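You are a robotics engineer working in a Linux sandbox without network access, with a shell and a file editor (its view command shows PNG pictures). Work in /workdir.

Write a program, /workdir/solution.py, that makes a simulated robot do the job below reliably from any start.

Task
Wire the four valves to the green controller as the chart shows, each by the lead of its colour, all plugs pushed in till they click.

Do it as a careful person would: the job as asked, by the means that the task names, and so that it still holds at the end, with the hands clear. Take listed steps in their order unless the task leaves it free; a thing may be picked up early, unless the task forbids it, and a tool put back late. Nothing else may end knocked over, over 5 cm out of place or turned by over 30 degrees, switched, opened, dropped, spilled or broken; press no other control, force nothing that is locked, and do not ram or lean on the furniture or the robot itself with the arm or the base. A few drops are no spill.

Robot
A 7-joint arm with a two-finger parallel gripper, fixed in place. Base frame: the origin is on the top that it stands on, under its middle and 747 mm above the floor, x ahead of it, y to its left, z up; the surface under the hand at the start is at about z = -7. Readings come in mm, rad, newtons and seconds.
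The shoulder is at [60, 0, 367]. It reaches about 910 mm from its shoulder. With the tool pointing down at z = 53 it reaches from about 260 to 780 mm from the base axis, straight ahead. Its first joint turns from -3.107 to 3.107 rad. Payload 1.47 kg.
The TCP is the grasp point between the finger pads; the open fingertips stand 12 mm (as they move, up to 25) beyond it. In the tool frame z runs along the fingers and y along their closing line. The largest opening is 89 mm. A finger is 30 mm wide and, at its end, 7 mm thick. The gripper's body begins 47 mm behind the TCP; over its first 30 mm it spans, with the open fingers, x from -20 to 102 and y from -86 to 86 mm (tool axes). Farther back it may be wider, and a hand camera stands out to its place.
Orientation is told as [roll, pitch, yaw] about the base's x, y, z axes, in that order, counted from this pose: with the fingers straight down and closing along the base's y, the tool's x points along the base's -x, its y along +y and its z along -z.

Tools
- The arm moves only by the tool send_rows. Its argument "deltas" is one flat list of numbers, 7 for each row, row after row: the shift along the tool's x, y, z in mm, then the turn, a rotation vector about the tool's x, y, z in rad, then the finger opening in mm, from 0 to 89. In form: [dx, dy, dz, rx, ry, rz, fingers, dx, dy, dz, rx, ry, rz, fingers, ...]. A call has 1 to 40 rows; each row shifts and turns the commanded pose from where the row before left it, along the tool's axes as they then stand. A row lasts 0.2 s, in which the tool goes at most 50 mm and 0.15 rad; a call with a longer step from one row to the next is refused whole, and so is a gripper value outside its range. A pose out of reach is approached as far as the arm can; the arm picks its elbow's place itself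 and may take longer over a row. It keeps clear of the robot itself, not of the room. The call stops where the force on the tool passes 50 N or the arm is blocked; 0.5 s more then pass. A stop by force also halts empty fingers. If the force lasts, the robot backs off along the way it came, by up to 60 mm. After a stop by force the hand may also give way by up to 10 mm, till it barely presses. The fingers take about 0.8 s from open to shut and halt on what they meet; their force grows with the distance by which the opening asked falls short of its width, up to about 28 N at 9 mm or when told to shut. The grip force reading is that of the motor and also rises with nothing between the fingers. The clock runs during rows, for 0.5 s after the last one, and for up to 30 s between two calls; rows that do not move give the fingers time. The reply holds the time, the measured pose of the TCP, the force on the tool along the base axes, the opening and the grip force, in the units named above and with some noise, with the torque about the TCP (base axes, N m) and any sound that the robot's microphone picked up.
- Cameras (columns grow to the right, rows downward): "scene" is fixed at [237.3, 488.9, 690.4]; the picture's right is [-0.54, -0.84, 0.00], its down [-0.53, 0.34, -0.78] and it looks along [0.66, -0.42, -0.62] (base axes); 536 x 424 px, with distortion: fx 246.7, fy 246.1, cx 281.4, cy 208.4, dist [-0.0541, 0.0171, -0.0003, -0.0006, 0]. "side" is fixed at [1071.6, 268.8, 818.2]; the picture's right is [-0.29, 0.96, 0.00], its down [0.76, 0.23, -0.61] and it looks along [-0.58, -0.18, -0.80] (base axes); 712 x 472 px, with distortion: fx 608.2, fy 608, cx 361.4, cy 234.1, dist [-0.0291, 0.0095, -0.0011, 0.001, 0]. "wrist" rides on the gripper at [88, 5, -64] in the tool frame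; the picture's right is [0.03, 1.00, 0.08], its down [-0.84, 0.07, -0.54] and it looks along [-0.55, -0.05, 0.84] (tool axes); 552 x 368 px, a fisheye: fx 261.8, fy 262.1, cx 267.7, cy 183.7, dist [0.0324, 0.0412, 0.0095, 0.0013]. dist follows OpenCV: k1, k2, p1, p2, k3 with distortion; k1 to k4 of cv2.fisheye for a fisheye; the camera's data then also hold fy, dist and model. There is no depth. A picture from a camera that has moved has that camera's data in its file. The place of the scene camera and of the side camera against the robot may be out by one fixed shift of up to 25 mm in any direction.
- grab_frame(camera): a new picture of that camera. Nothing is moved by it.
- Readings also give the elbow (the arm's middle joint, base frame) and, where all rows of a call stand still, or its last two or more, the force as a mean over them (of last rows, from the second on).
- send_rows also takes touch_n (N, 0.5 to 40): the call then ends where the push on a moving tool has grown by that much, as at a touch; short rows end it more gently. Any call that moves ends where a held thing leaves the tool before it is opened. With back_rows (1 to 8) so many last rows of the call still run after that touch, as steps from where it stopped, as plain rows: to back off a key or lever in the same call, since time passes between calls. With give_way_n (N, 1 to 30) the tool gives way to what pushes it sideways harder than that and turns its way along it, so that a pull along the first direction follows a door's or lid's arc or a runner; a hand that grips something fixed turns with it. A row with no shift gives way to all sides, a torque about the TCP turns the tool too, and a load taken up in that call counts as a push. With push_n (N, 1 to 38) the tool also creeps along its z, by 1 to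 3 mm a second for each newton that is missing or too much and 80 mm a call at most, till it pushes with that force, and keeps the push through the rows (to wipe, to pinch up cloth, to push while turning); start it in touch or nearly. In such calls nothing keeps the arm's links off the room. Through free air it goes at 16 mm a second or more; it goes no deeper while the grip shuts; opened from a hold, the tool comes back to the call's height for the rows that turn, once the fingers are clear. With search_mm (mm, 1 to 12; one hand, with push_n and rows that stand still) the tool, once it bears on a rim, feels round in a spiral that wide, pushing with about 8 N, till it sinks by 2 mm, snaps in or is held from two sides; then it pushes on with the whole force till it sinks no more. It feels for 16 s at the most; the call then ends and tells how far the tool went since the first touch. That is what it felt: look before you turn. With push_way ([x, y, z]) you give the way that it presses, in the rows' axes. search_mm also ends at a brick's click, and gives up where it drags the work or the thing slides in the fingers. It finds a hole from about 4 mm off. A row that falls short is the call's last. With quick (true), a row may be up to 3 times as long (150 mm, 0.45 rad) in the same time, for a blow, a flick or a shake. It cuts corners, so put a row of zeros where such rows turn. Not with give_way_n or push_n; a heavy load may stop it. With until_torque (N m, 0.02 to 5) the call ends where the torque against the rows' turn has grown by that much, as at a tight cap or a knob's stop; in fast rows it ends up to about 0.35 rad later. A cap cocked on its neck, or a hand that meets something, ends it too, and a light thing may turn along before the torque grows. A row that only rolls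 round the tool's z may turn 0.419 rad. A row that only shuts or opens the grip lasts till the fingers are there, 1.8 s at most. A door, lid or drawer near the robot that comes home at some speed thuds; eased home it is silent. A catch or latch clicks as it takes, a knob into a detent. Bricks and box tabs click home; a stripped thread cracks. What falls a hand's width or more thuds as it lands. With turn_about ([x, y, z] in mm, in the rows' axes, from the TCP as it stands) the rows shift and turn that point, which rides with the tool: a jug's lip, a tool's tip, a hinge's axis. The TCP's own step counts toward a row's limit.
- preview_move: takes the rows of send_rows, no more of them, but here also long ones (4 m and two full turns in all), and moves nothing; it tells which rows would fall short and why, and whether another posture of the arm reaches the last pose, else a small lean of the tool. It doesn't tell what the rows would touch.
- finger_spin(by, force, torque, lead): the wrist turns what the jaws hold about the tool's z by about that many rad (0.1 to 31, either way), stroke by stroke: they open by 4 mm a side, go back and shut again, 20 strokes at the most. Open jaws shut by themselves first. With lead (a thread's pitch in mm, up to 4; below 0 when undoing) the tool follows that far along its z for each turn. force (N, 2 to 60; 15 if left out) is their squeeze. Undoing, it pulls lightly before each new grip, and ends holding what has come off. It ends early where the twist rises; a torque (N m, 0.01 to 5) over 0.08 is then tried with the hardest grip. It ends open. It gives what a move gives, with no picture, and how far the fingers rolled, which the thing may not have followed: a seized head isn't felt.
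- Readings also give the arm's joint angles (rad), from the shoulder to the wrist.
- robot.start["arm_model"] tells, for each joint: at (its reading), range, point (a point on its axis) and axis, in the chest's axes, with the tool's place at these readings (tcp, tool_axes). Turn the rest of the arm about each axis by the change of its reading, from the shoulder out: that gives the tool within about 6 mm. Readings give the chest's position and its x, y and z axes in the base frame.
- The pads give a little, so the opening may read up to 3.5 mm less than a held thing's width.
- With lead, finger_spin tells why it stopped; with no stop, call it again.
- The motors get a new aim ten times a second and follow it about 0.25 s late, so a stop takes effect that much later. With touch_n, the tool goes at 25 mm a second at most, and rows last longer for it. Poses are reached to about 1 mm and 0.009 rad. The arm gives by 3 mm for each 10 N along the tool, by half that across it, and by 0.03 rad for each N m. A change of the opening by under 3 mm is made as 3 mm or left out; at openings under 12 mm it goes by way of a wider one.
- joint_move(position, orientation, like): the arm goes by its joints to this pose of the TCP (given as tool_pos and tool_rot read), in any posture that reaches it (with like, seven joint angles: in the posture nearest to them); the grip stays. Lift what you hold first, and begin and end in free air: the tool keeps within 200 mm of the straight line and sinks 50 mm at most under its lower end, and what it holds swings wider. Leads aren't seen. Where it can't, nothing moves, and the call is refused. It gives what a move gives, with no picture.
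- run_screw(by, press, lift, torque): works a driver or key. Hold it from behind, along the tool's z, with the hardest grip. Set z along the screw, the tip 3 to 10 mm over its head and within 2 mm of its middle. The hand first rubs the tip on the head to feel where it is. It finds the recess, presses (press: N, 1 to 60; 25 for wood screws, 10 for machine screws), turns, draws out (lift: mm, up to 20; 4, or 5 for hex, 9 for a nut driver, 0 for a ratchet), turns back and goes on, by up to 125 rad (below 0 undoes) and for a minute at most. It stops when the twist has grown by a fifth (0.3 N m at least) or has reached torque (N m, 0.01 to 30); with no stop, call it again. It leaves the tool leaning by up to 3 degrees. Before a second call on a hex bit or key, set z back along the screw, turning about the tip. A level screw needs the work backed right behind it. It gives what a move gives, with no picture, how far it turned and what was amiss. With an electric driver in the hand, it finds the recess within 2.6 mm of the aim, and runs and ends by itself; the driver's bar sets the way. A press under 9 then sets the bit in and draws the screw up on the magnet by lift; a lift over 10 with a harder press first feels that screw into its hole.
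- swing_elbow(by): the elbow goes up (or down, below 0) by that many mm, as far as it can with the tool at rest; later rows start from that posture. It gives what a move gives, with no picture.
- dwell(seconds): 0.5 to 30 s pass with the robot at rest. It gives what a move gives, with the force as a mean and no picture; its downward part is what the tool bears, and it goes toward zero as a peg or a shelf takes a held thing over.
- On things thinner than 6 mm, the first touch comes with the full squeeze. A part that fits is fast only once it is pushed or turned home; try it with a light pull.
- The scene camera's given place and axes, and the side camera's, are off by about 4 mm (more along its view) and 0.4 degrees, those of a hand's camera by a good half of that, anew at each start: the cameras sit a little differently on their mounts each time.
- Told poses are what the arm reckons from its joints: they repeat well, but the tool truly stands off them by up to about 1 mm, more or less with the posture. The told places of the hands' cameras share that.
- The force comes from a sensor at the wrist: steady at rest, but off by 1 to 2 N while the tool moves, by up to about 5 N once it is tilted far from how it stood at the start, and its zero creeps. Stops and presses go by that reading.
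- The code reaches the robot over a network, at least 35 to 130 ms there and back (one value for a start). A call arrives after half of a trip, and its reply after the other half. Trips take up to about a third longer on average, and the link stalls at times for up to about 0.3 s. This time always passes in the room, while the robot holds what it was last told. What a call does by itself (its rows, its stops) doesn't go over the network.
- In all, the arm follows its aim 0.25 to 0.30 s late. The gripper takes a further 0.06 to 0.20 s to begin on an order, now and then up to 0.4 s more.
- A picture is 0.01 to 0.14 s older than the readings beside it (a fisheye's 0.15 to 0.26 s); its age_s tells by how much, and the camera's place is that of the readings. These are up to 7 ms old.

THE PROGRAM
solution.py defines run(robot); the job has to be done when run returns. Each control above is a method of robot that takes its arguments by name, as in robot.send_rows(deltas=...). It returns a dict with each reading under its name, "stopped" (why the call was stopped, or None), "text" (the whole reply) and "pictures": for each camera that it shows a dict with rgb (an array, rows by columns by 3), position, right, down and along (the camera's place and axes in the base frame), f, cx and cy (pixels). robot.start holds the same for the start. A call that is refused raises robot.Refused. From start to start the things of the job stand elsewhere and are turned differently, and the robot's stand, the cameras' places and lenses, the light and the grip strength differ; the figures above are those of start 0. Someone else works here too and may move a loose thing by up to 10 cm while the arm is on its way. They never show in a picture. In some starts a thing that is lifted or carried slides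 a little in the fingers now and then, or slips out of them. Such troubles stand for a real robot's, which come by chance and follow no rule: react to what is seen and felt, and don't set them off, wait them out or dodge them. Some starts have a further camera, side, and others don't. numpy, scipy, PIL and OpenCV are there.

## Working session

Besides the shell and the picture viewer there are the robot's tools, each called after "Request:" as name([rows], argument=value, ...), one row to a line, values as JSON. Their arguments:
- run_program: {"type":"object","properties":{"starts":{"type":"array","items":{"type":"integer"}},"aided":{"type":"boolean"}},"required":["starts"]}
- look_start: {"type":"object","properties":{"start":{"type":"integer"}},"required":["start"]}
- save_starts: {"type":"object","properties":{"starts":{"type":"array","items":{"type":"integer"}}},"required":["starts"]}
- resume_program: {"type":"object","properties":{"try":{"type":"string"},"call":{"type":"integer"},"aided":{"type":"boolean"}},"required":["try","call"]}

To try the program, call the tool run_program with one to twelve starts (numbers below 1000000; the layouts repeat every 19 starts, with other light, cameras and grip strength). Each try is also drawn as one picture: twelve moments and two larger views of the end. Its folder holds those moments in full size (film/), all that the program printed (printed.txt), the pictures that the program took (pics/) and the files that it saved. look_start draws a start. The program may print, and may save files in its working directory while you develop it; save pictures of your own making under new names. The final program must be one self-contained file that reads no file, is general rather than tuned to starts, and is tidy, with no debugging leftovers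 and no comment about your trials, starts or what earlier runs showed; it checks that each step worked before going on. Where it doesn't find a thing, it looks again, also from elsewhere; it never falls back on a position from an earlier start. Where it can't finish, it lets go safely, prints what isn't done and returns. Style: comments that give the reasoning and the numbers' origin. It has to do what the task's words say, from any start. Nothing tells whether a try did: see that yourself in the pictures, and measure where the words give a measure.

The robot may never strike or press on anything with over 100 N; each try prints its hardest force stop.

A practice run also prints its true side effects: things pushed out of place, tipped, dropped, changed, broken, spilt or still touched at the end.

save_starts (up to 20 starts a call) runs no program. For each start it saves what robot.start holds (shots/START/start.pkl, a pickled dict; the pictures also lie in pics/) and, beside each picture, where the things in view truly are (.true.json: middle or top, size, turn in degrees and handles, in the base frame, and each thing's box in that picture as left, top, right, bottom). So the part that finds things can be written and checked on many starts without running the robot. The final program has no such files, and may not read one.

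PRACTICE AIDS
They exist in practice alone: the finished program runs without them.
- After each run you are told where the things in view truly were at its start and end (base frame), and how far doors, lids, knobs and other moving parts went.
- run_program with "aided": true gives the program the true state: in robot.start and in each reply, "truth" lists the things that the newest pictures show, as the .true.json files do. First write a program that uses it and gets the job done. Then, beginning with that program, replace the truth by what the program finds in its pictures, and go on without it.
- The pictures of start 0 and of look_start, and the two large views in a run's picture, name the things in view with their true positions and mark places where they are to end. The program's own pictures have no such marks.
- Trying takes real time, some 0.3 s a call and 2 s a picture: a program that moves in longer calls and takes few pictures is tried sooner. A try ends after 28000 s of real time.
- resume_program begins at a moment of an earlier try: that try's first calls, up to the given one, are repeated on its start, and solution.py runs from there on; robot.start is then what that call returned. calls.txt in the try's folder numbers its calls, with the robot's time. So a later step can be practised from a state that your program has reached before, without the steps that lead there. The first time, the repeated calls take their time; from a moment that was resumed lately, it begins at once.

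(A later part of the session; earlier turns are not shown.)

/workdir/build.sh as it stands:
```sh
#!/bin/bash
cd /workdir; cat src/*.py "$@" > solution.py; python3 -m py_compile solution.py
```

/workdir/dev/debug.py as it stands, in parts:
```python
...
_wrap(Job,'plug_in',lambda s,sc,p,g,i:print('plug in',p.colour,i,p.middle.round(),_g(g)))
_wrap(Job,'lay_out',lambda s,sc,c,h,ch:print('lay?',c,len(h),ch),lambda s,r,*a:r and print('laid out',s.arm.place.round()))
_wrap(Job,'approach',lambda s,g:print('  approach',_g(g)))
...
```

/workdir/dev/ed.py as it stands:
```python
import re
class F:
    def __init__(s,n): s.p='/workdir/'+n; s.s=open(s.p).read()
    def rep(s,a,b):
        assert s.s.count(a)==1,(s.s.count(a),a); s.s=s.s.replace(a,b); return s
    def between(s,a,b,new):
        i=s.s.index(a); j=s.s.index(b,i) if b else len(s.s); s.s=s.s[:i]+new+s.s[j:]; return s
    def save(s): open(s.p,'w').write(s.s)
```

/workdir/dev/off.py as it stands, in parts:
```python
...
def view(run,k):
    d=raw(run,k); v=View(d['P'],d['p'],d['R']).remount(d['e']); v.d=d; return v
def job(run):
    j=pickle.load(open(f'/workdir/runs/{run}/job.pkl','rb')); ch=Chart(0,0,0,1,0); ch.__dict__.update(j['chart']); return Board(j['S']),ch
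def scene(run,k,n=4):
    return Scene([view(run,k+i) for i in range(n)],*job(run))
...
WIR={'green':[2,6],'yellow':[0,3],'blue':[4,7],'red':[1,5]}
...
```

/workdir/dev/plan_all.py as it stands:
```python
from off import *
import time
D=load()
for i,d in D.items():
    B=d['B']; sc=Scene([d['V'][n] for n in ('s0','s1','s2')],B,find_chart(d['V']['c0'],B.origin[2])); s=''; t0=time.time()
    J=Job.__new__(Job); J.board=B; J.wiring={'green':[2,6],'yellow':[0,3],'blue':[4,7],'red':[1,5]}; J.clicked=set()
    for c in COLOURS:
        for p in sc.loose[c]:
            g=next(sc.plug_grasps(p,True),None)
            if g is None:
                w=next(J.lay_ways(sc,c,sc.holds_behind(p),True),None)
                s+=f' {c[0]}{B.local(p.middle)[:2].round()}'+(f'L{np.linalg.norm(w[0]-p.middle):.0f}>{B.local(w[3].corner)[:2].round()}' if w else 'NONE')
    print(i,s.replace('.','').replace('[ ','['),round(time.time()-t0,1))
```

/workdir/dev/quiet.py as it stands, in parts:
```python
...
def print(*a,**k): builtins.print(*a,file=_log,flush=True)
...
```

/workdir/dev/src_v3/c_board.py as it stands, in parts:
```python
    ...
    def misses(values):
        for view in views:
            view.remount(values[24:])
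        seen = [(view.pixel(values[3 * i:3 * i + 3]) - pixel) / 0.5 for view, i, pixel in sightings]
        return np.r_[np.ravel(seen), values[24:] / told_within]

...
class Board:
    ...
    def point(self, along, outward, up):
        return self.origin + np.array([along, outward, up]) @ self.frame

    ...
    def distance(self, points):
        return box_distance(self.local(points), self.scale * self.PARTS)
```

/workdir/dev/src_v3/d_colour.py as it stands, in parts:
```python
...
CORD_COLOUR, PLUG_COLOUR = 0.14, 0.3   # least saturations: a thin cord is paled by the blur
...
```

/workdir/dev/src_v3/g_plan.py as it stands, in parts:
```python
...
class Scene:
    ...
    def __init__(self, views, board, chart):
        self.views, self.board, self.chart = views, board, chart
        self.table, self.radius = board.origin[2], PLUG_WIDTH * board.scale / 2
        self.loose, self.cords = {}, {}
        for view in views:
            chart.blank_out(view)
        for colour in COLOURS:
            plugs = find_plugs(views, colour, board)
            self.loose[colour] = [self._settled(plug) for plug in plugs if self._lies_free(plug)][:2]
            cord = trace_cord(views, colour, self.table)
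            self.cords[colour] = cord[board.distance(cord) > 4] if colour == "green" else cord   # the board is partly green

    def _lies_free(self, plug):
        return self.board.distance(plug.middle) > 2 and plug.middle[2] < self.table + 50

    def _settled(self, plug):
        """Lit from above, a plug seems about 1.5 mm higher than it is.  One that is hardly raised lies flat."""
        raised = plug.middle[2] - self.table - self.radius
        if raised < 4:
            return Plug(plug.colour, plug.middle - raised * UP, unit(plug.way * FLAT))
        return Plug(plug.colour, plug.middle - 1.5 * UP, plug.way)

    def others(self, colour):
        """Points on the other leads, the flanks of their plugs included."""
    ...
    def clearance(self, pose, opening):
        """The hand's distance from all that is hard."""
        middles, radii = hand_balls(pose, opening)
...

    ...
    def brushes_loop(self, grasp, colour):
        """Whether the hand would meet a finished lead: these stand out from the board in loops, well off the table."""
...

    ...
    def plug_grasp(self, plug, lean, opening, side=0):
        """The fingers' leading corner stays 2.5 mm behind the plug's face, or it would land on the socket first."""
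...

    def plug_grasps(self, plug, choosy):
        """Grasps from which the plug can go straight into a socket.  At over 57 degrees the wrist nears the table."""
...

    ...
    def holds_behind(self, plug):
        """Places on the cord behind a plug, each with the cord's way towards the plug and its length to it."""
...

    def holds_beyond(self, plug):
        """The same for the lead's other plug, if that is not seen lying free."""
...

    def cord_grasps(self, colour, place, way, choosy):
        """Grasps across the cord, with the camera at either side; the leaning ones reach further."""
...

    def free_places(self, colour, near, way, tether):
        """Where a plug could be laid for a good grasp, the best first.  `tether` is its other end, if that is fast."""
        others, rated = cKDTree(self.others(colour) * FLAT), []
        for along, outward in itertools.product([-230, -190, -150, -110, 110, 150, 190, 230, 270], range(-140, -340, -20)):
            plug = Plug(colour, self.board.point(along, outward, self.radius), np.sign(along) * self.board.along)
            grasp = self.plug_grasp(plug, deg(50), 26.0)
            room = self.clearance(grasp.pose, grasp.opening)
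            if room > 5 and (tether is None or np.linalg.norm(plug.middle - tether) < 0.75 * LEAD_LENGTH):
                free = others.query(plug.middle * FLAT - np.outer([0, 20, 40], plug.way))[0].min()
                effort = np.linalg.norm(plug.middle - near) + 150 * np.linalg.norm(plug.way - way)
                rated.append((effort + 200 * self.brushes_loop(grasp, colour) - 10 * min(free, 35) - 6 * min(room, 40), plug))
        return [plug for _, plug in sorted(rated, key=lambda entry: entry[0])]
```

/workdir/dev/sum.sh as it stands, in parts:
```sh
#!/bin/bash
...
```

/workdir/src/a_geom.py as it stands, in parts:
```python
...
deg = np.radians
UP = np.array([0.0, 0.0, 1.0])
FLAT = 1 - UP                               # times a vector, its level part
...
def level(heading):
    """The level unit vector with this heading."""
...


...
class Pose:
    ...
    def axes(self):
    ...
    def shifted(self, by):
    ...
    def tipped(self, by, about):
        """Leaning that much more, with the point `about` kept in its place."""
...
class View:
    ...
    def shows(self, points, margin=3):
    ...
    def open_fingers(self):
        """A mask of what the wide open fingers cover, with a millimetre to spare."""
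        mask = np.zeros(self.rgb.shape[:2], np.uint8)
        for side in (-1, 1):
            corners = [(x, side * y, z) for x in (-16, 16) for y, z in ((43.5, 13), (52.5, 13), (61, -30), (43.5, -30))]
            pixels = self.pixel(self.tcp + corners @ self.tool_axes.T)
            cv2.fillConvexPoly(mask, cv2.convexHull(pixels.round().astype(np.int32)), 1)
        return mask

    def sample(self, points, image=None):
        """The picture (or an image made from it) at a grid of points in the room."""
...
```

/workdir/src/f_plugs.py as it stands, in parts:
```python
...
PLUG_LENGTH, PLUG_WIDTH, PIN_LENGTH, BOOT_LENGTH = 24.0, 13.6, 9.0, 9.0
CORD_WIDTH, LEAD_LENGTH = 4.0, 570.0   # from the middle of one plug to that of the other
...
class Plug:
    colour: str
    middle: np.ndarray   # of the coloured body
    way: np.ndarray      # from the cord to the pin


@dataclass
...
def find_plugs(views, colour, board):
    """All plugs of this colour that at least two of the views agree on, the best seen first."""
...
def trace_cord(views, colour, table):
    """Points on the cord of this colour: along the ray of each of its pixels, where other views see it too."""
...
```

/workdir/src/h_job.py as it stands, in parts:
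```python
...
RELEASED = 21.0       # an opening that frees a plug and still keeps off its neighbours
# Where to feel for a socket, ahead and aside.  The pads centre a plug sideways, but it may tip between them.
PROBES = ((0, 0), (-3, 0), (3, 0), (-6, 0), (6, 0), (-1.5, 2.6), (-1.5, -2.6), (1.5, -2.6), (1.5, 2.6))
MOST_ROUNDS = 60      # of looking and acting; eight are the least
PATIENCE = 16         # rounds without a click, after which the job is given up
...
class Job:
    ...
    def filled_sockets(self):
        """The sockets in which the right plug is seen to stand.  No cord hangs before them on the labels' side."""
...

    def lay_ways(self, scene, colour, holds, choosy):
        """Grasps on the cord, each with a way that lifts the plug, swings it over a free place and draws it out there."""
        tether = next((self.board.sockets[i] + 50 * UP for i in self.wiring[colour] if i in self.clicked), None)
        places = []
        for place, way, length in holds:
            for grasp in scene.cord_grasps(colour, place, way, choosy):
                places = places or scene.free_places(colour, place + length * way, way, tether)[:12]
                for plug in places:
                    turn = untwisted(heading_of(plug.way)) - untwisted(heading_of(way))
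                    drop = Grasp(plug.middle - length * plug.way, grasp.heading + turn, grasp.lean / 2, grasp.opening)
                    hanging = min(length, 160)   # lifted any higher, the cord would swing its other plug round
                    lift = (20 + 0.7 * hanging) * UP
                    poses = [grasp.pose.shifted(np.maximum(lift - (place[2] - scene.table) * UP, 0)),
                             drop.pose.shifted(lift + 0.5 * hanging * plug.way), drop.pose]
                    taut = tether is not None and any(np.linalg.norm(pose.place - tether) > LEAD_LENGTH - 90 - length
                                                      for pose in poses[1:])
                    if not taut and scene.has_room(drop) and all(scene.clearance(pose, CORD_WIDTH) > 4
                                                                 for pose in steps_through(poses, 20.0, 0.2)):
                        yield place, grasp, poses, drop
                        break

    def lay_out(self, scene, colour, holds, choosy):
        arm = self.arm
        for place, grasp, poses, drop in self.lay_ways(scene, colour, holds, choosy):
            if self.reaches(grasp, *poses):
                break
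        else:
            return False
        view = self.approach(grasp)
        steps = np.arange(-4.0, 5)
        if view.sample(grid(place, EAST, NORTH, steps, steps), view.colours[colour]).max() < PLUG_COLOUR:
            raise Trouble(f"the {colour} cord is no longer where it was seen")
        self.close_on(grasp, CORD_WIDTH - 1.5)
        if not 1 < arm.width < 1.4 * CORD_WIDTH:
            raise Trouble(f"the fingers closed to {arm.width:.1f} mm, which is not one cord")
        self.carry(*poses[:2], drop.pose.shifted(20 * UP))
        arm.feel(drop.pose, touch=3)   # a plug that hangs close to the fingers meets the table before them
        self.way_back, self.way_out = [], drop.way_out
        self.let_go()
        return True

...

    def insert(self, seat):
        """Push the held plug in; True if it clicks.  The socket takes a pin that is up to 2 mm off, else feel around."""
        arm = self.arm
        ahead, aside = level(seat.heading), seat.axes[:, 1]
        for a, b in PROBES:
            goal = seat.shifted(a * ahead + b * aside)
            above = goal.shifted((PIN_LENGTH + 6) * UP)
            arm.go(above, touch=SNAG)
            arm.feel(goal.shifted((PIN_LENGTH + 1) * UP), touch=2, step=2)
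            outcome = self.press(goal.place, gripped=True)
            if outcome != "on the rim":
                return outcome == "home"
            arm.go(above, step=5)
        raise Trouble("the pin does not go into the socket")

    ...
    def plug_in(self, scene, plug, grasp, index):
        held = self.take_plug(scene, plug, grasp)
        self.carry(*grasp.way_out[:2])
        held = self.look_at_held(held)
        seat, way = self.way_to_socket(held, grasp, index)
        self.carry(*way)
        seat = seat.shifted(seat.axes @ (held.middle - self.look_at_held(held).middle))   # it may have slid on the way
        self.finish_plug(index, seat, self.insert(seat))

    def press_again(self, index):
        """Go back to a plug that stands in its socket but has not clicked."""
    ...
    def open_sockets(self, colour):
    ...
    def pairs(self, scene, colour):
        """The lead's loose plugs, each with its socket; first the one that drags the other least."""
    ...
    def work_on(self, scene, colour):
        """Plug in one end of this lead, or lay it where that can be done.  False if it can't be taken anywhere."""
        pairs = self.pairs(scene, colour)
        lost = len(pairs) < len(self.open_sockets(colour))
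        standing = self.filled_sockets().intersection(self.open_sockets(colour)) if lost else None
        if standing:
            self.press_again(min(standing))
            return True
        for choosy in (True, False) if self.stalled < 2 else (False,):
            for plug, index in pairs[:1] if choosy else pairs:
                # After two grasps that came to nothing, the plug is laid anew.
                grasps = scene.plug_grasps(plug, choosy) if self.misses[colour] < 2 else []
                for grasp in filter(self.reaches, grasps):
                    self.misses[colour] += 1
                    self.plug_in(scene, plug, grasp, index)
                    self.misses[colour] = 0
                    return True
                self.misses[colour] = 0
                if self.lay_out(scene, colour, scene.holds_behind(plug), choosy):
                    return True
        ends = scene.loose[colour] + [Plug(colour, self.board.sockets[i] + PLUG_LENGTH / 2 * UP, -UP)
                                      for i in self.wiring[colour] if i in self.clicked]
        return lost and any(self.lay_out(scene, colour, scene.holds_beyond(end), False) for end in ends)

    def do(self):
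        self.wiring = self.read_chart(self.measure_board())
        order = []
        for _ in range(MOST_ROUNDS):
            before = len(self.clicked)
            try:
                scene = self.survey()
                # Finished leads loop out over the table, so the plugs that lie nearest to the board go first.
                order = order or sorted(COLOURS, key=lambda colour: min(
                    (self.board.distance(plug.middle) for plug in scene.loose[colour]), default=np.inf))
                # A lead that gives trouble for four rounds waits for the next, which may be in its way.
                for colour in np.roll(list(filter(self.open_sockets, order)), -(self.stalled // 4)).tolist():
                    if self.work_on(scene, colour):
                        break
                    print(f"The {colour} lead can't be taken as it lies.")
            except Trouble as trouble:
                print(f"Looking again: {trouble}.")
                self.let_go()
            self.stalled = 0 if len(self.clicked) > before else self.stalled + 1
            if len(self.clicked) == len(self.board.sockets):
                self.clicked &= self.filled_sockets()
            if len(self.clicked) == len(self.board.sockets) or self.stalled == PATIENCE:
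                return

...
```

View /tmp/m.png

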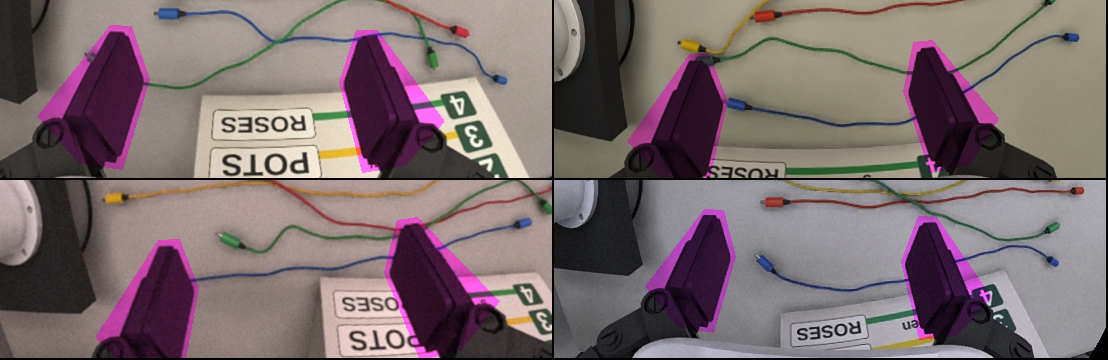

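```bash
cd /workdir/dev && cat > x.py <<'EOF'
from ed import F
F('src/a_geom.py').rep('''            corners = [(x, side * y, z) for x in (-16, 16) for y, z in ((43.5, 13), (52.5, 13), (61, -30), (43.5, -30))]
''','''            corners = np.array(list(itertools.product((-15.5, 15.5), (44 * side, 53 * side), (12.5, -30))))
''').rep(", with a millimetre to spare","").save()
g=F('src/g_plan.py')
g.between('''            plugs = find_plugs(views, colour, board)''','    def _settled','''            cord = trace_cord(views, colour, self.table)
            self.cords[colour] = cord[board.distance(cord) > 4] if colour == "green" else cord   # the board is partly green
            self.loose[colour] = [self._settled(plug) for plug in find_plugs(views, colour, board) if self._is_loose(plug)][:2]

    def _is_loose(self, plug):
        """Not in a socket; and, anywhere but on the bare table, told from other coloured things by its cord."""
        if np.linalg.norm(self.board.sockets + PLUG_LENGTH / 2 * UP - plug.middle, axis=1).min() < 20:
            return False
        if self.board.distance(plug.middle) > 2 and plug.middle[2] < self.table + PLUG_WIDTH:
            return True
        cord_start = plug.middle - (PLUG_LENGTH + BOOT_LENGTH) * plug.way
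        return np.sum(np.linalg.norm(self.cords[plug.colour] - cord_start, axis=1) < 12) > 5

''')
g.between('    def free_places',None,'''    def free_places(self, colour, near, way, other_end):
        """Where a plug could be laid for a good grasp, the best first.  The lead is to be neither taut nor coiled."""
        others, rated = cKDTree(self.others(colour) * FLAT), []
        for along, outward in itertools.product([-230, -190, -150, -110, 110, 150, 190, 230, 270], range(-140, -340, -20)):
            plug = Plug(colour, self.board.point(along, outward, self.radius), np.sign(along) * self.board.along)
            grasp = self.plug_grasp(plug, deg(50), 26.0)
            room = self.clearance(grasp.pose, grasp.opening)
            span = np.linalg.norm(plug.middle - other_end.middle) if other_end else np.inf
            fast = other_end and other_end.seated
            if room > 5 and not (fast and span > 0.75 * LEAD_LENGTH):
                free = others.query(plug.middle * FLAT - np.outer([0, 20, 40], plug.way))[0].min()
                cost = np.linalg.norm(plug.middle - near) + 150 * np.linalg.norm(plug.way - way)
                cost += 200 * self.brushes_loop(grasp, colour) + (0 if fast else 3 * max(0, 300 - span))
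                rated.append((cost - 10 * min(free, 35) - 6 * min(room, 40), plug))
        return [plug for _, plug in sorted(rated, key=lambda entry: entry[0])]


''').save()
F('src/f_plugs.py').rep('''    way: np.ndarray      # from the cord to the pin
''','''    way: np.ndarray      # from the cord to the pin
    seated: bool = False
''').save()
h=F('src/h_job.py')
h.between('# Where to feel for a socket','MOST_ROUNDS','''# How to feel for a socket: degrees to tip the plug and mm to go aside.  The pads centre a plug sideways, but
# the cord's weight may have tipped it between them, and 6 degrees move the pin's end by 3 mm.
PROBES = ((0, 0), (-6, 0), (-12, 0), (6, 0), (-18, 0), (-3, 2.6), (-3, -2.6), (3, -2.6), (3, 2.6))
''')
h.rep('''        ahead, aside = level(seat.heading), seat.axes[:, 1]
        for a, b in PROBES:
            goal = seat.shifted(a * ahead + b * aside)
''','''        between_pads = self.board.sockets[index] + 20 * UP
        for tip, aside in PROBES:
            goal = seat.tipped(deg(tip), between_pads).shifted(aside * seat.axes[:, 1])
''').rep('def insert(self, seat)','def insert(self, index, seat)').rep('self.insert(seat)','self.insert(index, seat)')
h.between('    def lay_ways','''                for plug in places:''','''    def lay_ways(self, scene, colour, holds, other_end, choosy):
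        """Grasps on the cord, each with a way that lifts the plug, swings it over a free place and draws it out there."""
        places = []
        for place, way, length in holds:
            for grasp in scene.cord_grasps(colour, place, way, choosy):
                places = places or scene.free_places(colour, place + length * way, way, other_end)[:12]
''').rep('''                    taut = tether is not None and any(np.linalg.norm(pose.place - tether) > LEAD_LENGTH - 90 - length
                                                      for pose in poses[1:])
''','''                    taut = other_end and other_end.seated and any(
                        np.linalg.norm(pose.place - other_end.middle - 38 * UP) > LEAD_LENGTH - 90 - length
                        for pose in poses[1:])   # 38 mm higher, the seated end's cord begins to bend
''').rep('def lay_out(self, scene, colour, holds, choosy)','def lay_out(self, scene, colour, holds, other_end, choosy)').rep('self.lay_ways(scene, colour, holds, choosy)','self.lay_ways(scene, colour, holds, other_end, choosy)')
h.between('''        pairs = self.pairs(scene, colour)
''','    def do(self)','''        pairs = self.pairs(scene, colour)
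        ends = [plug for plug, _ in pairs] + [Plug(colour, self.board.sockets[i] + PLUG_LENGTH / 2 * UP, -UP, seated=True)
                                              for i in self.clicked.intersection(self.wiring[colour])]
        if len(ends) < 2 and self.misses[colour] < 2:
            for index in self.filled_sockets().intersection(self.open_sockets(colour)):
                self.misses[colour] += 1
                self.press_again(index)
                self.misses[colour] = 0
                return True
        for choosy in (True, False) if self.stalled < 2 else (False,):
            for plug, index in pairs[:1] if choosy else pairs:
                # After two tries that came to nothing, the plug is laid anew.
                grasps = scene.plug_grasps(plug, choosy) if self.misses[colour] < 2 else []
                for grasp in filter(self.reaches, grasps):
                    self.misses[colour] += 1
                    self.plug_in(scene, plug, grasp, index)
                    self.misses[colour] = 0
                    return True
                self.misses[colour] = 0
                other_end = next((end for end in ends if end is not plug), None)
                if self.lay_out(scene, colour, scene.holds_behind(plug), other_end, choosy):
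                    return True
        # A plug that is hidden or shut in is drawn out by the cord, which is followed from its other end.
        return any(self.lay_out(scene, colour, scene.holds_beyond(end), end, False) for end in ends[-1:])

''').save()
F('dev/debug.py').rep("lambda s,sc,c,h,ch:","lambda s,sc,c,h,o,ch:").save()
F('dev/plan_all.py').rep("sc.holds_behind(p),True)","sc.holds_behind(p),next((q for q in sc.loose[c] if q is not p),None),True)").save()
EOF
python3 x.py; cd ..; ./build.sh dev/quiet.py dev/debug.py; cd dev; cat > x.py <<'EOF'
from off import *
for r in sorted(x.split('/')[-1] for x in glob.glob('/workdir/runs/01[12]_start*')):
    L=open(f'/workdir/runs/{r}/log.txt').read().splitlines(); B,ch=job(r); seen=set()
    n=3 if r[:3]=='011' else 4
    for i,l in enumerate(L):
        if l.startswith('FILLED'):
            ks=[int(k) for k in re.findall(r'\[v(\d+)',' '.join(L[i-n:i]))]; V=[view(r,k) for k in ks]
            for c,I in WIR.items():
                for j in I:
                    body=B.sockets[j]+np.outer([5.0, 12.0, 19.0], UP)[None]
                    tr=any(c in t['name'] and 'plug' in t['name'] and np.linalg.norm(np.array(t['centre'])-B.sockets[j]-8*UP)<5 for v in V for t in v.d['truth'])
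                    s=''.join('-' if not v.shows(body).all() else 'f' if v.sample(body,v.open_fingers()).any() else '1' if v.sample(body,v.colours[c]).min()>PLUG_COLOUR else '0' for v in V)
                    if (tr and '0' in s) or (not tr and '1' in s) or (tr and s.count('1')<3): seen.add((j,tr,s))
    print(r,sorted(seen))
EOF
python3 x.py
```

```text
011_start1 [(0, True, '---'), (1, True, '1--'), (2, True, '11-')]
011_start2 [(0, True, '---'), (1, True, '1--'), (2, True, '11-')]
011_start5 [(0, True, '1--'), (1, True, '1--')]
011_start6 [(0, True, '1--'), (1, True, '1--')]
011_start7 [(0, True, '---'), (1, True, '1--'), (2, True, '11-')]
011_start9 [(0, True, '1--'), (1, True, '1--')]
012_start11 [(0, True, '11--')]
012_start12 []
012_start13 [(2, False, '0010'), (2, False, '0110')]
```

```bash
cd /workdir/dev && cat > x.py <<'EOF'
from ed import F
F('src/h_job.py').between('''        body = np.outer([5.0, 12.0, 19.0], UP)[None]''','    # ---- taking hold','''        filled = set()
        for colour, sockets in self.wiring.items():
            for index in sockets:
                body = self.board.sockets[index] + np.outer([5.0, 12.0, 19.0], UP)[None]
                seen = [view.sample(body, view.colours[colour]).min() > PLUG_COLOUR
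                        for view in views if view.shows(body).all()]
                if sum(seen) >= max(2, len(seen) - 1):   # a lying plug may pass for a standing one from one side
                    filled.add(index)
        return filled

''').save()
EOF
python3 x.py; cd ..; ./build.sh dev/quiet.py dev/debug.py; cd dev; python3 plan_all.py 2>&1 | tail -20
```

```text
0  r[337 -218]L91>[177 -180] y[-302 -134]L49>[-180 -220] g[337 -240]L96>[174 -200] 0.5
1  y[-267 -119]L51>[-178 -220] y[266 -111]L65>[204 -180] g[-319 -252]L79>[-149 -220] b[314 -293]L89>[178 -180] 0.4
2  r[-146 -116]L106>[-44 -180] g[-179 -210]L36>[-154 -180] b[-283 -269]L46>[-183 -180] 0.4
3  r[-189 -175]L79>[-69 -200] y[226 -147]L50>[180 -300] b[-240 -292]L48>[-101 -220] 0.5
4  y[-278 -103]L49>[-180 -200] g[-320 -120]NONE b[379 -254]L36>[233 -180] 0.2
5  r[175 -218]L239>[ 14 -260] r[-303  -76]L50>[-179 -200] b[179 -264]L46>[182 -260] 0.5
6  r[-157 -109]L36>[-154 -240] y[139 -112]L49>[ 60 -160] y[-351  -75]L79>[-150 -240] b[153 -261]L49>[100 -280] 0.6
7  y[226 -109]L62>[ 46 -200] y[-280 -189]L57>[-123 -240] g[-263 -210]L48>[-141 -220] 0.5
8  y[-319 -134]L50>[-180 -240] y[220 -114]L48>[181 -240] g[384 -109]L48>[222 -220] 0.4
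9  r[194 -125]L174>[ 52 -180] y[-202 -113]L51>[-139 -160] y[338 -94]NONE b[208 -208]L50>[180 -200] b[-329 -312]L248>[ 66 -160] 0.8
10  r[214 -164]NONE r[-324 -129]L49>[-141 -160] y[-212 -128]L49>[-140 -180] b[260 -301]L222>[ 45 -220] b[-254 -147]L46>[-182 -180] 0.6
11  g[321 -224]L36>[234 -200] g[-210 -106]L49>[-100 -240] b[-182 -280]L48>[-141 -240] 0.4
12  r[-300 -216]L49>[-180 -180] y[-210 -146]L50>[-179 -180] 0.2
13  y[-208 -169]L48>[-101 -200] y[321 -104]L60>[169 -200] 0.2
14  r[-161 -105]L48>[-101 -200] r[349 -147]L205>[ 36 -180] y[257 -110]L116>[105 -180] 0.5
16  y[-335  -96]L62>[-166 -180] y[187 -112]L165>[-19 -240] b[-181 -284]L48>[-141 -280] 0.5
17  r[315 -101]L93>[176 -160] y[-229 -125]L49>[-180 -180] b[201 -295]L36>[194 -260] 0.4
18  r[-152 -118]L158>[ 16 -200] r[363 -87]L209>[ 58 -220] g[203 -255]L47>[143 -260] g[-290 -287]L50>[-100 -200] b[326 -108]L50>[219 -220] 0.9
```

Request:
run_program(starts=[22,27,29,33,35,36,37,38], aided=true)

```text
start 22: the program ran to its end; ended at 938 s after 533 calls; force stops 0; side effects: none; picture: runs/013_start22/film.png
truly, at the start (base frame, mm): red lead middle [557.0, -10.0, -2.0]; red plug middle [826.0, 23.0, 2.0], turned -82.0 degrees; red plug middle [289.0, -18.0, 2.0], turned -107.0 degrees; blue lead middle [518.0, -114.0, -2.0]; blue plug middle [787.0, -63.0, 2.0], turned -101.0 degrees; blue plug middle [250.0, -137.0, 2.0], turned -112.0 degrees; yellow lead middle [451.0, 43.0, -2.0]; yellow plug middle [708.0, 52.0, 2.0], turned -125.0 degrees; yellow plug middle [190.0, -30.0, 2.0], turned 119.0 degrees; green lead middle [523.0, -25.0, -2.0]; green plug middle [773.0, 37.0, 2.0], turned -92.0 degrees; green plug middle [287.0, -83.0, 2.0], turned -120.0 degrees; wiring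 chart middle [575.0, -293.0, 123.0], turned -178.0 degrees
truly, at the end (base frame, mm): red lead middle [417.0, 75.0, 109.0]; red plug middle [515.0, 182.0, 60.0], turned -85.0 degrees; red plug middle [319.0, 157.0, 84.0], turned 112.0 degrees; blue lead middle [604.0, 91.0, 116.0]; blue plug middle [696.0, 195.0, 84.0], turned -79.0 degrees; blue plug middle [482.0, 178.0, 60.0], turned 96.0 degrees; yellow lead middle [380.0, 83.0, 97.0]; yellow plug middle [449.0, 175.0, 60.0], turned -83.0 degrees; yellow plug middle [237.0, 149.0, 85.0], turned -151.0 degrees; green lead middle [512.0, 83.0, 98.0]; green plug middle [613.0, 187.0, 84.0], turned -111.0 degrees; green plug middle [416.0, 172.0, 60.0], turned 94.0 degrees; wiring chart middle [575.0, -293.0, 123.0], turned -178.0 degrees

start 27: the program ran to its end; ended at 1028 s after 561 calls; force stops 0; side effects: none; picture: runs/013_start27/film.png
truly, at the start (base frame, mm): red lead middle [487.0, -60.0, 2.0]; red plug middle [756.0, -57.0, 6.0], turned 112.0 degrees; red plug middle [214.0, -27.0, 6.0], turned 89.0 degrees; blue lead middle [599.0, -113.0, 1.0]; blue plug middle [847.0, -85.0, 6.0], turned 140.0 degrees; blue plug middle [333.0, -94.0, 6.0], turned -92.0 degrees; yellow lead middle [436.0, -5.0, 1.0]; yellow plug middle [712.0, -1.0, 6.0], turned -91.0 degrees; yellow plug middle [164.0, 15.0, 6.0], turned 91.0 degrees; green lead middle [595.0, -41.0, 3.0]; green plug middle [875.0, -6.0, 6.0], turned 97.0 degrees; green plug middle [315.0, -60.0, 6.0], turned 109.0 degrees
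truly, at the end (base frame, mm): red lead middle [445.0, 35.0, 114.0]; red plug middle [547.0, 123.0, 67.0], turned -95.0 degrees; red plug middle [341.0, 132.0, 92.0], turned 134.0 degrees; blue lead middle [631.0, 23.0, 128.0]; blue plug middle [736.0, 107.0, 92.0], turned -78.0 degrees; blue plug middle [513.0, 126.0, 67.0], turned 91.0 degrees; yellow lead middle [383.0, 47.0, 104.0]; yellow plug middle [478.0, 128.0, 67.0], turned -87.0 degrees; yellow plug middle [254.0, 138.0, 92.0], turned -175.0 degrees; green lead middle [525.0, 27.0, 106.0]; green plug middle [649.0, 112.0, 92.0], turned -117.0 degrees; green plug middle [443.0, 130.0, 67.0], turned 64.0 degrees; wiring chart middle [425.0, -327.0, 128.0], turned 169.0 degrees

start 29: the program ran to its end; ended at 1496 s after 817 calls; force stops 0; side effects: none; picture: runs/013_start29/film.png
truly, at the start (base frame, mm): red lead middle [423.0, -52.0, -3.0]; red plug middle [692.0, -99.0, 0.0], turned 179.0 degrees; red plug middle [153.0, -5.0, 0.0], turned 78.0 degrees; blue lead middle [453.0, -170.0, -5.0]; blue plug middle [724.0, -242.0, 0.0], turned 91.0 degrees; blue plug middle [223.0, -27.0, 0.0], turned 17.0 degrees; yellow lead middle [523.0, -56.0, -4.0]; yellow plug middle [785.0, -109.0, 0.0], turned -89.0 degrees; yellow plug middle [263.0, -17.0, 0.0], turned 103.0 degrees; green lead middle [581.0, -78.0, -4.0]; green plug middle [861.0, -56.0, 0.0], turned 95.0 degrees; green plug middle [301.0, -95.0, 0.0], turned 86.0 degrees; wiring chart middle [469.0, -327.0, 125.0], turned 171.0 degrees
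truly, at the end (base frame, mm): red lead middle [416.0, 17.0, 68.0]; red plug middle [544.0, 81.0, 58.0], turned -75.0 degrees; red plug middle [345.0, 99.0, 83.0], turned 80.0 degrees; blue lead middle [565.0, 8.0, 78.0]; blue plug middle [725.0, 57.0, 83.0], turned -11.0 degrees; blue plug middle [510.0, 85.0, 58.0], turned -90.0 degrees; yellow lead middle [380.0, 18.0, 80.0]; yellow plug middle [477.0, 89.0, 58.0], turned -73.0 degrees; yellow plug middle [262.0, 108.0, 83.0], turned 35.0 degrees; green lead middle [530.0, -15.0, 100.0]; green plug middle [641.0, 66.0, 83.0], turned -97.0 degrees; green plug middle [444.0, 93.0, 58.0], turned 104.0 degrees; wiring chart middle [469.0, -327.0, 125.0], turned 171.0 degrees

start 33: the program ran to its end; ended at 161 s after 104 calls; force stops 0; side effects: none; picture: runs/013_start33/film.png
truly, at the start (base frame, mm): red lead middle [603.0, -20.0, -2.0]; red plug middle [849.0, -57.0, 2.0], turned 114.0 degrees; red plug middle [336.0, 11.0, 2.0], turned 82.0 degrees; blue lead middle [523.0, -140.0, -3.0]; blue plug middle [803.0, -122.0, 2.0], turned -94.0 degrees; blue plug middle [280.0, -235.0, 2.0], turned 151.0 degrees; yellow lead middle [488.0, -17.0, -2.0]; yellow plug middle [760.0, -13.0, 2.0], turned 114.0 degrees; yellow plug middle [224.0, -6.0, 2.0], turned -117.0 degrees; green lead middle [481.0, -72.0, 0.0]; green plug middle [735.0, -184.0, 2.0], turned 147.0 degrees; green plug middle [210.0, -71.0, 2.0], turned -144.0 degrees
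truly, at the end (base frame, mm): red lead middle [498.0, -40.0, 0.0]; red plug middle [766.0, -62.0, 2.0], turned 84.0 degrees; red plug middle [233.0, 20.0, 2.0], turned -95.0 degrees; blue lead middle [523.0, -140.0, -3.0]; blue plug middle [803.0, -122.0, 2.0], turned -94.0 degrees; blue plug middle [280.0, -235.0, 2.0], turned 151.0 degrees; yellow lead middle [495.0, -27.0, -2.0]; yellow plug middle [771.0, -12.0, 2.0], turned -89.0 degrees; yellow plug middle [223.0, -9.0, 2.0], turned -113.0 degrees; green lead middle [482.0, -72.0, 0.0]; green plug middle [735.0, -184.0, 2.0], turned 151.0 degrees; green plug middle [210.0, -71.0, 2.0], turned -70.0 degrees; wiring chart middle [600.0, -333.0, 118.0], turned -169.0 degrees

start 35: the program ran to its end; ended at 1280 s after 675 calls; force stops 0; side effects: none; picture: runs/013_start35/film.png
truly, at the start (base frame, mm): red lead middle [568.0, 3.0, -6.0]; red plug middle [832.0, -40.0, -2.0], turned -113.0 degrees; red plug middle [308.0, 43.0, -2.0], turned 151.0 degrees; blue lead middle [581.0, -176.0, -7.0]; blue plug middle [834.0, -87.0, -2.0], turned -66.0 degrees; blue plug middle [318.0, -127.0, -2.0], turned -117.0 degrees; yellow lead middle [423.0, 19.0, -7.0]; yellow plug middle [694.0, 49.0, -2.0], turned -81.0 degrees; yellow plug middle [163.0, 59.0, -2.0], turned 84.0 degrees; green lead middle [477.0, -50.0, -7.0]; green plug middle [746.0, -83.0, -2.0], turned -111.0 degrees; green plug middle [202.0, -47.0, -2.0], turned -106.0 degrees; wiring chart middle [496.0, -314.0, 116.0], turned -178.0 degrees
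truly, at the end (base frame, mm): red lead middle [469.0, 78.0, 101.0]; red plug middle [555.0, 158.0, 61.0], turned 43.0 degrees; red plug middle [342.0, 150.0, 87.0], turned 77.0 degrees; blue lead middle [639.0, 61.0, 112.0]; blue plug middle [751.0, 155.0, 87.0], turned -93.0 degrees; blue plug middle [519.0, 157.0, 61.0], turned 91.0 degrees; yellow lead middle [374.0, 76.0, 76.0]; yellow plug middle [483.0, 157.0, 61.0], turned 122.0 degrees; yellow plug middle [252.0, 149.0, 87.0], turned -108.0 degrees; green lead middle [535.0, 64.0, 101.0]; green plug middle [661.0, 154.0, 87.0], turned -138.0 degrees; green plug middle [447.0, 157.0, 61.0], turned 91.0 degrees; wiring chart middle [496.0, -314.0, 116.0], turned -178.0 degrees

start 36: the program ran to its end; ended at 566 s after 322 calls; force stops 0; side effects: none; picture: runs/013_start36/film.png
truly, at the start (base frame, mm): red lead middle [558.0, -59.0, -2.0]; red plug middle [829.0, -27.0, 1.0], turned 96.0 degrees; red plug middle [301.0, -92.0, 1.0], turned -85.0 degrees; blue lead middle [453.0, -120.0, -4.0]; blue plug middle [694.0, -213.0, 1.0], turned -141.0 degrees; blue plug middle [191.0, -77.0, 1.0], turned -129.0 degrees; yellow lead middle [538.0, -78.0, -1.0]; yellow plug middle [804.0, -133.0, 1.0], turned 88.0 degrees; yellow plug middle [276.0, 2.0, 1.0], turned -104.0 degrees; green lead middle [472.0, -74.0, -3.0]; green plug middle [749.0, -140.0, 1.0], turned 75.0 degrees; green plug middle [196.0, -6.0, 1.0], turned -90.0 degrees
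truly, at the end (base frame, mm): red lead middle [467.0, 38.0, 68.0]; red plug middle [573.0, 98.0, 63.0], turned -147.0 degrees; red plug middle [364.0, 114.0, 89.0], turned 153.0 degrees; blue lead middle [454.0, -120.0, -4.0]; blue plug middle [695.0, -213.0, 1.0], turned -139.0 degrees; blue plug middle [190.0, -77.0, 1.0], turned -126.0 degrees; yellow lead middle [470.0, 11.0, 44.0]; yellow plug middle [503.0, 105.0, 63.0], turned -96.0 degrees; yellow plug middle [252.0, 0.0, 1.0], turned -91.0 degrees; green lead middle [509.0, -9.0, 37.0]; green plug middle [713.0, -140.0, 1.0], turned 51.0 degrees; green plug middle [468.0, 110.0, 64.0], turned 132.0 degrees; wiring chart middle [426.0, -303.0, 118.0], turned -176.0 degrees

start 37: the program ran to its end; ended at 1889 s after 1067 calls; force stops 1, the hardest at 50 N; side effects: none; picture: runs/013_start37/film.png
truly, at the start (base frame, mm): red lead middle [591.0, 68.0, -3.0]; red plug middle [852.0, 140.0, 1.0], turned 101.0 degrees; red plug middle [334.0, 56.0, 1.0], turned 80.0 degrees; blue lead middle [554.0, 14.0, -3.0]; blue plug middle [818.0, 115.0, 1.0], turned 115.0 degrees; blue plug middle [291.0, -54.0, 1.0], turned -118.0 degrees; yellow lead middle [439.0, 8.0, -3.0]; yellow plug middle [698.0, 31.0, 1.0], turned 131.0 degrees; yellow plug middle [208.0, -47.0, 1.0], turned 159.0 degrees; green lead middle [456.0, -121.0, -3.0]; green plug middle [711.0, -47.0, 1.0], turned -117.0 degrees; green plug middle [216.0, -123.0, 1.0], turned -146.0 degrees; wiring chart middle [582.0, -273.0, 124.0], turned -179.0 degrees
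truly, at the end (base frame, mm): red lead middle [422.0, 95.0, 97.0]; red plug middle [532.0, 192.0, 63.0], turned -71.0 degrees; red plug middle [323.0, 166.0, 89.0], turned 96.0 degrees; blue lead middle [605.0, 116.0, 66.0]; blue plug middle [724.0, 207.0, 89.0], turned -65.0 degrees; blue plug middle [496.0, 188.0, 64.0], turned 91.0 degrees; yellow lead middle [386.0, 106.0, 83.0]; yellow plug middle [462.0, 186.0, 63.0], turned -67.0 degrees; yellow plug middle [235.0, 157.0, 89.0], turned 70.0 degrees; green lead middle [545.0, 97.0, 108.0]; green plug middle [636.0, 199.0, 89.0], turned -94.0 degrees; green plug middle [426.0, 182.0, 63.0], turned 96.0 degrees; wiring chart middle [582.0, -273.0, 124.0], turned -179.0 degrees

start 38: the program ran to its end; ended at 1250 s after 662 calls; force stops 0; side effects: none; picture: runs/013_start38/film.png
truly, at the start (base frame, mm): red lead middle [576.0, -49.0, -3.0]; red plug middle [839.0, -35.0, 0.0], turned -64.0 degrees; red plug middle [308.0, 5.0, 0.0], turned 86.0 degrees; blue lead middle [423.0, -77.0, -5.0]; blue plug middle [701.0, -108.0, 0.0], turned -100.0 degrees; blue plug middle [161.0, -98.0, 0.0], turned 141.0 degrees; yellow lead middle [440.0, 25.0, -5.0]; yellow plug middle [659.0, 72.0, 0.0], turned -41.0 degrees; yellow plug middle [188.0, 8.0, 0.0], turned 117.0 degrees; green lead middle [566.0, -89.0, -4.0]; green plug middle [842.0, -60.0, 0.0], turned -26.0 degrees; green plug middle [293.0, -112.0, 0.0], turned -104.0 degrees; wiring chart middle [587.0, -279.0, 125.0], turned -179.0 degrees
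truly, at the end (base frame, mm): red lead middle [446.0, 74.0, 72.0]; red plug middle [535.0, 163.0, 58.0], turned 24.0 degrees; red plug middle [338.0, 147.0, 82.0], turned 86.0 degrees; blue lead middle [600.0, 78.0, 80.0]; blue plug middle [716.0, 169.0, 82.0], turned -62.0 degrees; blue plug middle [502.0, 161.0, 58.0], turned 92.0 degrees; yellow lead middle [391.0, 73.0, 72.0]; yellow plug middle [469.0, 159.0, 58.0], turned -82.0 degrees; yellow plug middle [255.0, 142.0, 82.0], turned 153.0 degrees; green lead middle [542.0, 75.0, 81.0]; green plug middle [633.0, 164.0, 82.0], turned -18.0 degrees; green plug middle [435.0, 157.0, 58.0], turned -33.0 degrees; wiring chart middle [587.0, -279.0, 125.0], turned -179.0 degrees
```

```bash
cd /workdir; dev/sum.sh 013; tail -12 runs/013_start33/log.txt | cut -c1-220; tail -5 runs/013_start36/log.txt | cut -c1-220
```

```text
== 013_start22
lay|+yellow 3|+yellow 0|+green 2|+green 6|+red 5|+red 1|lay|+blue 4|+blue 7|FILLED [01234567]|Done: all eight plugs have clicked and are seen in their sockets.|
== 013_start27
lay|+yellow 3|+yellow 0|lay|+green 2|+green 6|! row 2: the held thing left the tool; |+green 6|+red 5|+red 1|+blue 4|+blue 7|FILLED [01234567]|Done: all eight plugs have clicked and are seen in their sockets.|
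== 013_start29
+yellow 3|lay|The yellow NOWAY|+red 5|lay|lay|lay|lay|+red 1|!a finger landed on something.|lay|lay|lay|lay|+blue 4|lay|+yellow 0|+blue 7|+green 6|+green 2|FILLED [01234567]|Done: all eight plugs have clicked and are seen in their sockets.|
== 013_start33
lay|!the hand did not get through (None).|!the hand did not get through (None).|!the hand did not get through (None).|!the hand did not get through (None).|!the hand did not get through (None).|!the hand did not get through (None).|!the hand did not get through (None).|!the hand did not get through (None).|!the hand did not get through (None).|!the hand did not get through (None).|!the hand did not get through (None).|!the hand did not get through (None).|!the hand did not get through (None).|!the hand did not get through (None).|!the hand did not get through (None).|Not done: these leads are not plugged in at both ends: red, yellow, green, blue.|
== 013_start35
lay|+yellow 3|+yellow 0|+red 5|lay|lay|lay|lay|+green 2|+red 1|+green 6|lay|+blue 4|+blue 7|FILLED [01234567]|Done: all eight plugs have clicked and are seen in their sockets.|
== 013_start36
lay|+red 5|+red 1|+yellow 3|The yellow NOWAY|+green 2|!the hand did not get through (None).|!the hand did not get through (None).|!the hand did not get through (None).|!the hand did not get through (None).|!the hand did not get through (None).|!the hand did not get through (None).|!the hand did not get through (None).|!the hand did not get through (None).|!the hand did not get through (None).|!the hand did not get through (None).|!the hand did not get through (None).|!the hand did not get through (None).|!the hand did not get through (None).|!the hand did not get through (None).|!the hand did not get through (None).|!the hand did not get through (None).|Not done: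 these leads are not plugged in at both ends: yellow, green, blue.|
== 013_start37
+blue 4|lay|+blue 7|lay|!a finger landed on something.|!a finger landed on something.|!a finger landed on something.|+yellow 3|  -> part way|  shoulder|+red 5|  -> on the rim|  -> part way|  shoulder|+red 1|!the hand did not get through (None).|lay|lay|+red 1|  -> on the rim|  -> on the rim|  -> on the rim|  -> part way|  shoulder|  -> part way|  shoulder|  -> part way|!the plug did not click.|+yellow 0|lay|lay|+red 1|  -> part way|  shoulder|!a finger landed on something.|!a finger landed on something.|lay|+green 2|+green 6|  -> on the rim|FILLED [01234567]|Done: all eight plugs have clicked and are seen in their sockets.|
== 013_start38
+yellow 3|+yellow 0|lay|lay|lay|lay|+blue 4|+red 5|lay|+red 1|+blue 7|+green 2|lay|+green 6|FILLED [01234567]|Done: all eight plugs have clicked and are seen in their sockets.|
Looking again: the hand did not get through (None).
SURVEY call 94 t 149.6 []
Looking again: the hand did not get through (None).
SURVEY call 96 t 151.8 []
Looking again: the hand did not get through (None).
SURVEY call 98 t 154.0 []
Looking again: the hand did not get through (None).
SURVEY call 100 t 156.2 []
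Looking again: the hand did not get through (None).
SURVEY call 102 t 158.4 []
Looking again: the hand did not get through (None).
Not done: these leads are not plugged in at both ends: red, yellow, green, blue.
SURVEY call 318 t 561.9 [1, 2, 3, 5]
Looking again: the hand did not get through (None).
SURVEY call 320 t 564.1 [1, 2, 3, 5]
Looking again: the hand did not get through (None).
Not done: these leads are not plugged in at both ends: yellow, green, blue.
```

```bash
cd /workdir && awk '$1>=32 && $1<=78' runs/013_start33/trace.txt | sed -e 's/F \[[^]]*\]//' -e 's/  */ /g' | cut -c1-150 | uniq -f1; echo; awk '$1>=268 && $1<=294' runs/013_start36/trace.txt | sed -e 's/F \[[^]]*\]//' -e 's/  */ /g'| cut -c1-150 | sed -n '1p;14,40p'; sed -n '72,76p' runs/013_start33/calls.txt | cut -c1-400
```

```text
32 46.8 [388.4 -36.5 244.2] [87. 25.] w 88.8 q [-0.39 -0.25 0.03 2.57 0.5 1.02 -2.19] None 
34 48.8 [ 322.8 -185.6 244.6] [87. 25.] w 88.8 q [-0.58 -0.15 -0.24 2.44 0.3 1.17 -2.5 ] None 
35 50.0 [ 322.8 -185.3 244.6] [87. 25.] w 88.8 q [-0.58 -0.15 -0.24 2.44 0.3 1.17 -2.5 ] None 
37 53.4 [ 710.4 -199.6 245. ] [88. 25.] w 88.8 q [-0.49 1.19 0.19 0.46 0.23 1.65 -1.93] None 
38 54.5 [ 710.4 -199.6 245.4] [88. 25.] w 88.8 q [-0.49 1.19 0.19 0.46 0.23 1.65 -1.93] None 
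40 56.8 [630.1 -47.8 245.2] [87. 25.] w 88.8 q [-0.45 0.49 0.26 1.67 0.35 1.1 -1.92] None 
41 57.9 [630.1 -48. 245. ] [87. 25.] w 88.8 q [-0.45 0.49 0.26 1.67 0.35 1.1 -1.92] None 
43 59.9 [579. -45.8 245.5] [88. -0.] w 88.8 q [-0.24 0.26 0.17 1.97 -0.06 0.92 -1.58] None 
44 preview every row is in reach
45 64.7 [655.2 -18.9 189.5] [14. -0.] w 0.0 q [-0.06 0.57 0.03 1.66 -0.02 0.92 -0.27] None 
46 67.6 [665. -57.2 75.3] [14. 0.] w 0.0 q [-0.11 0.81 0.02 1.62 -0.02 0.71 -0.33] None 
47 68.8 [665. -57.2 75.3] [14. 0.] w 0.0 q [-0.11 0.81 0.02 1.62 -0.02 0.71 -0.33] None 
49 72.2 [654.8 -18.1 42.5] [14. 0.] w 0.0 q [-0.04 0.85 0.02 1.66 -0.03 0.62 -0.25] None 
50 73.7 [654.8 -18.2 42.5] [14. 0.] w 15.9 q [-0.04 0.85 0.02 1.66 -0.03 0.62 -0.25] None 
51 77.0 [655.3 -18.1 20.2] [13. -0.] w 15.9 q [-0.05 0.91 0.02 1.63 -0.02 0.61 -0.25] stopped in row 13: the force on the tool changed by as much as w
52 78.3 [655.5 -18.3 21. ] [13. -0.] w 15.9 q [-0.05 0.91 0.02 1.63 -0.02 0.61 -0.25] None 
53 80.0 [655.6 -18.3 21. ] [13. -0.] w 3.2 q [-0.05 0.91 0.02 1.63 -0.02 0.61 -0.25] None 
54 86.2 [654.4 -18.5 149.8] [14. 0.] w 3.2 q [-0.06 0.63 0.03 1.7 -0.02 0.82 -0.26] None 
55 90.0 [625.2 -78.2 158.8] [-2. 0.] w 2.8 q [-0.1 0.54 -0.04 1.81 0.03 0.79 -0.12] None 
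56 96.6 [545.2 -74.1 47.6] [-3. 0.] w 2.8 q [-0.11 0.6 -0.04 2.14 0.04 0.4 -0.13] None 
57 98.5 [546.1 -74.2 26.7] [-3. -0.] w 2.8 q [-0.12 0.66 -0.02 2.11 0.05 0.38 -0.14] None 
58 100.0 [546. -74.2 26.7] [-3. -0.] w 15.9 q [-0.12 0.66 -0.02 2.11 0.05 0.38 -0.14] None 
59 103.4 [545.7 -74.1 82.2] [-2. 0.] w 15.9 q [-0.12 0.51 -0.03 2.15 0.04 0.47 -0.14] None 
60 109.2 [546.2 -74.2 200.1] [-2. 0.] w 15.9 q [-0.11 0.24 -0.04 2.13 0.02 0.77 -0.13] None 
61 112.9 [579.1 -45.9 244.3] [87. -0.] w 88.8 q [-0.23 0.26 0.16 1.96 -0.06 0.92 -1.57] None 
62 113.8 [579. -45.9 244.2] [87. -0.] w 88.8 q [-0.23 0.26 0.16 1.96 -0.06 0.92 -1.57] None 
63 115.9 [388.2 -37.1 245.3] [87. 25.] w 88.8 q [-0.39 -0.26 0.03 2.57 0.5 1.02 -2.19] None 
64 117.1 [388.4 -37.2 245.4] [87. 25.] w 88.8 q [-0.39 -0.26 0.03 2.57 0.5 1.02 -2.19] None 
66 119.1 [ 322.5 -185.2 243.4] [88. 25.] w 88.8 q [-0.58 -0.14 -0.24 2.44 0.31 1.17 -2.51] None 
67 120.3 [ 322.6 -184.9 243.4] [88. 25.] w 88.8 q [-0.58 -0.14 -0.24 2.44 0.31 1.17 -2.5 ] None 
69 124.0 [ 709.6 -199. 242.1] [88. 25.] w 88.8 q [-0.44 1.24 0. 0.36 0.39 1.71 -1.96] None 
70 125.1 [ 709.7 -199.1 242.3] [88. 25.] w 88.8 q [-0.44 1.22 0.01 0.39 0.39 1.7 -1.96] None 
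72 126.4 [ 700.7 -177.2 244.6] [88. 25.] w 88.8 q [-0.44 1.46 -0.11 -0.05 0.53 1.89 -1.86] None 
73 127.5 [ 700.6 -177.2 243.8] [88. 25.] w 88.8 q [-0.44 1.46 -0.11 -0.05 0.53 1.89 -1.86] None 
75 128.6 [ 700.6 -176.1 243.8] [88. 25.] w 88.8 q [-0.43 1.47 -0.11 -0.06 0.53 1.89 -1.86] None 
76 129.8 [ 700.7 -176.3 243.8] [88. 25.] w 88.8 q [-0.43 1.47 -0.11 -0.06 0.53 1.89 -1.86] None 
77 130.7 [ 700.6 -176.3 243.8] [88. 25.] w 88.8 q [-0.43 1.47 -0.11 -0.06 0.53 1.89 -1.86] None 
78 132.1 [ 700.6 -176.3 243.8] [88. 25.] w 88.8 q [-0.43 1.47 -0.11 -0.06 0.53 1.89 -1.86] None 

268 496.2 [470.1 130.8 87.9] [ 84. -41.] w 14.8 q [-1.92 -0.79 2.44 2. -0.08 0.97 -0.84] None 
282 521.9 [ 320.9 -178.2 244.1] [85. 25.] w 88.8 q [-0.46 -0.19 -0.34 2.49 0.29 1.14 -2.43] None 
283 523.0 [ 320.9 -178.2 244. ] [84. 25.] w 88.8 q [-0.46 -0.19 -0.34 2.49 0.29 1.14 -2.43] None 
285 527.6 [ 709.2 -218.9 244. ] [84. 25.] w 88.8 q [-0.4 1.26 -0.47 0.35 0.84 1.75 -1.99] None 
286 528.8 [ 709.2 -219. 244. ] [84. 25.] w 88.8 q [-0.4 1.26 -0.47 0.35 0.85 1.75 -1.99] None 
288 530.0 [ 699.6 -192.3 243.1] [84. 25.] w 88.8 q [-0.48 1.47 -0.45 -0.07 0.88 1.88 -1.83] None 
289 531.1 [ 699.4 -192.3 242.8] [84. 25.] w 88.8 q [-0.48 1.46 -0.45 -0.06 0.88 1.88 -1.83] None 
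291 532.2 [ 699.4 -192.3 242.8] [84. 25.] w 88.8 q [-0.48 1.46 -0.45 -0.06 0.88 1.88 -1.83] None 
292 533.5 [ 699.4 -192.3 242.8] [84. 25.] w 88.8 q [-0.48 1.46 -0.45 -0.06 0.88 1.88 -1.83] None 
293 534.4 [ 699.5 -190.7 243.8] [84. 25.] w 88.8 q [-0.48 1.46 -0.45 -0.06 0.87 1.88 -1.83] None 
294 535.7 [ 699.5 -190.7 243.7] [84. 25.] w 88.8 q [-0.48 1.46 -0.45 -0.06 0.87 1.88 -1.83] None 
72 126.4 s send_rows
73 127.5 s dwell
74 127.6 s grab_frame
75 128.6 s send_rows
76 129.8 s send_rows
```

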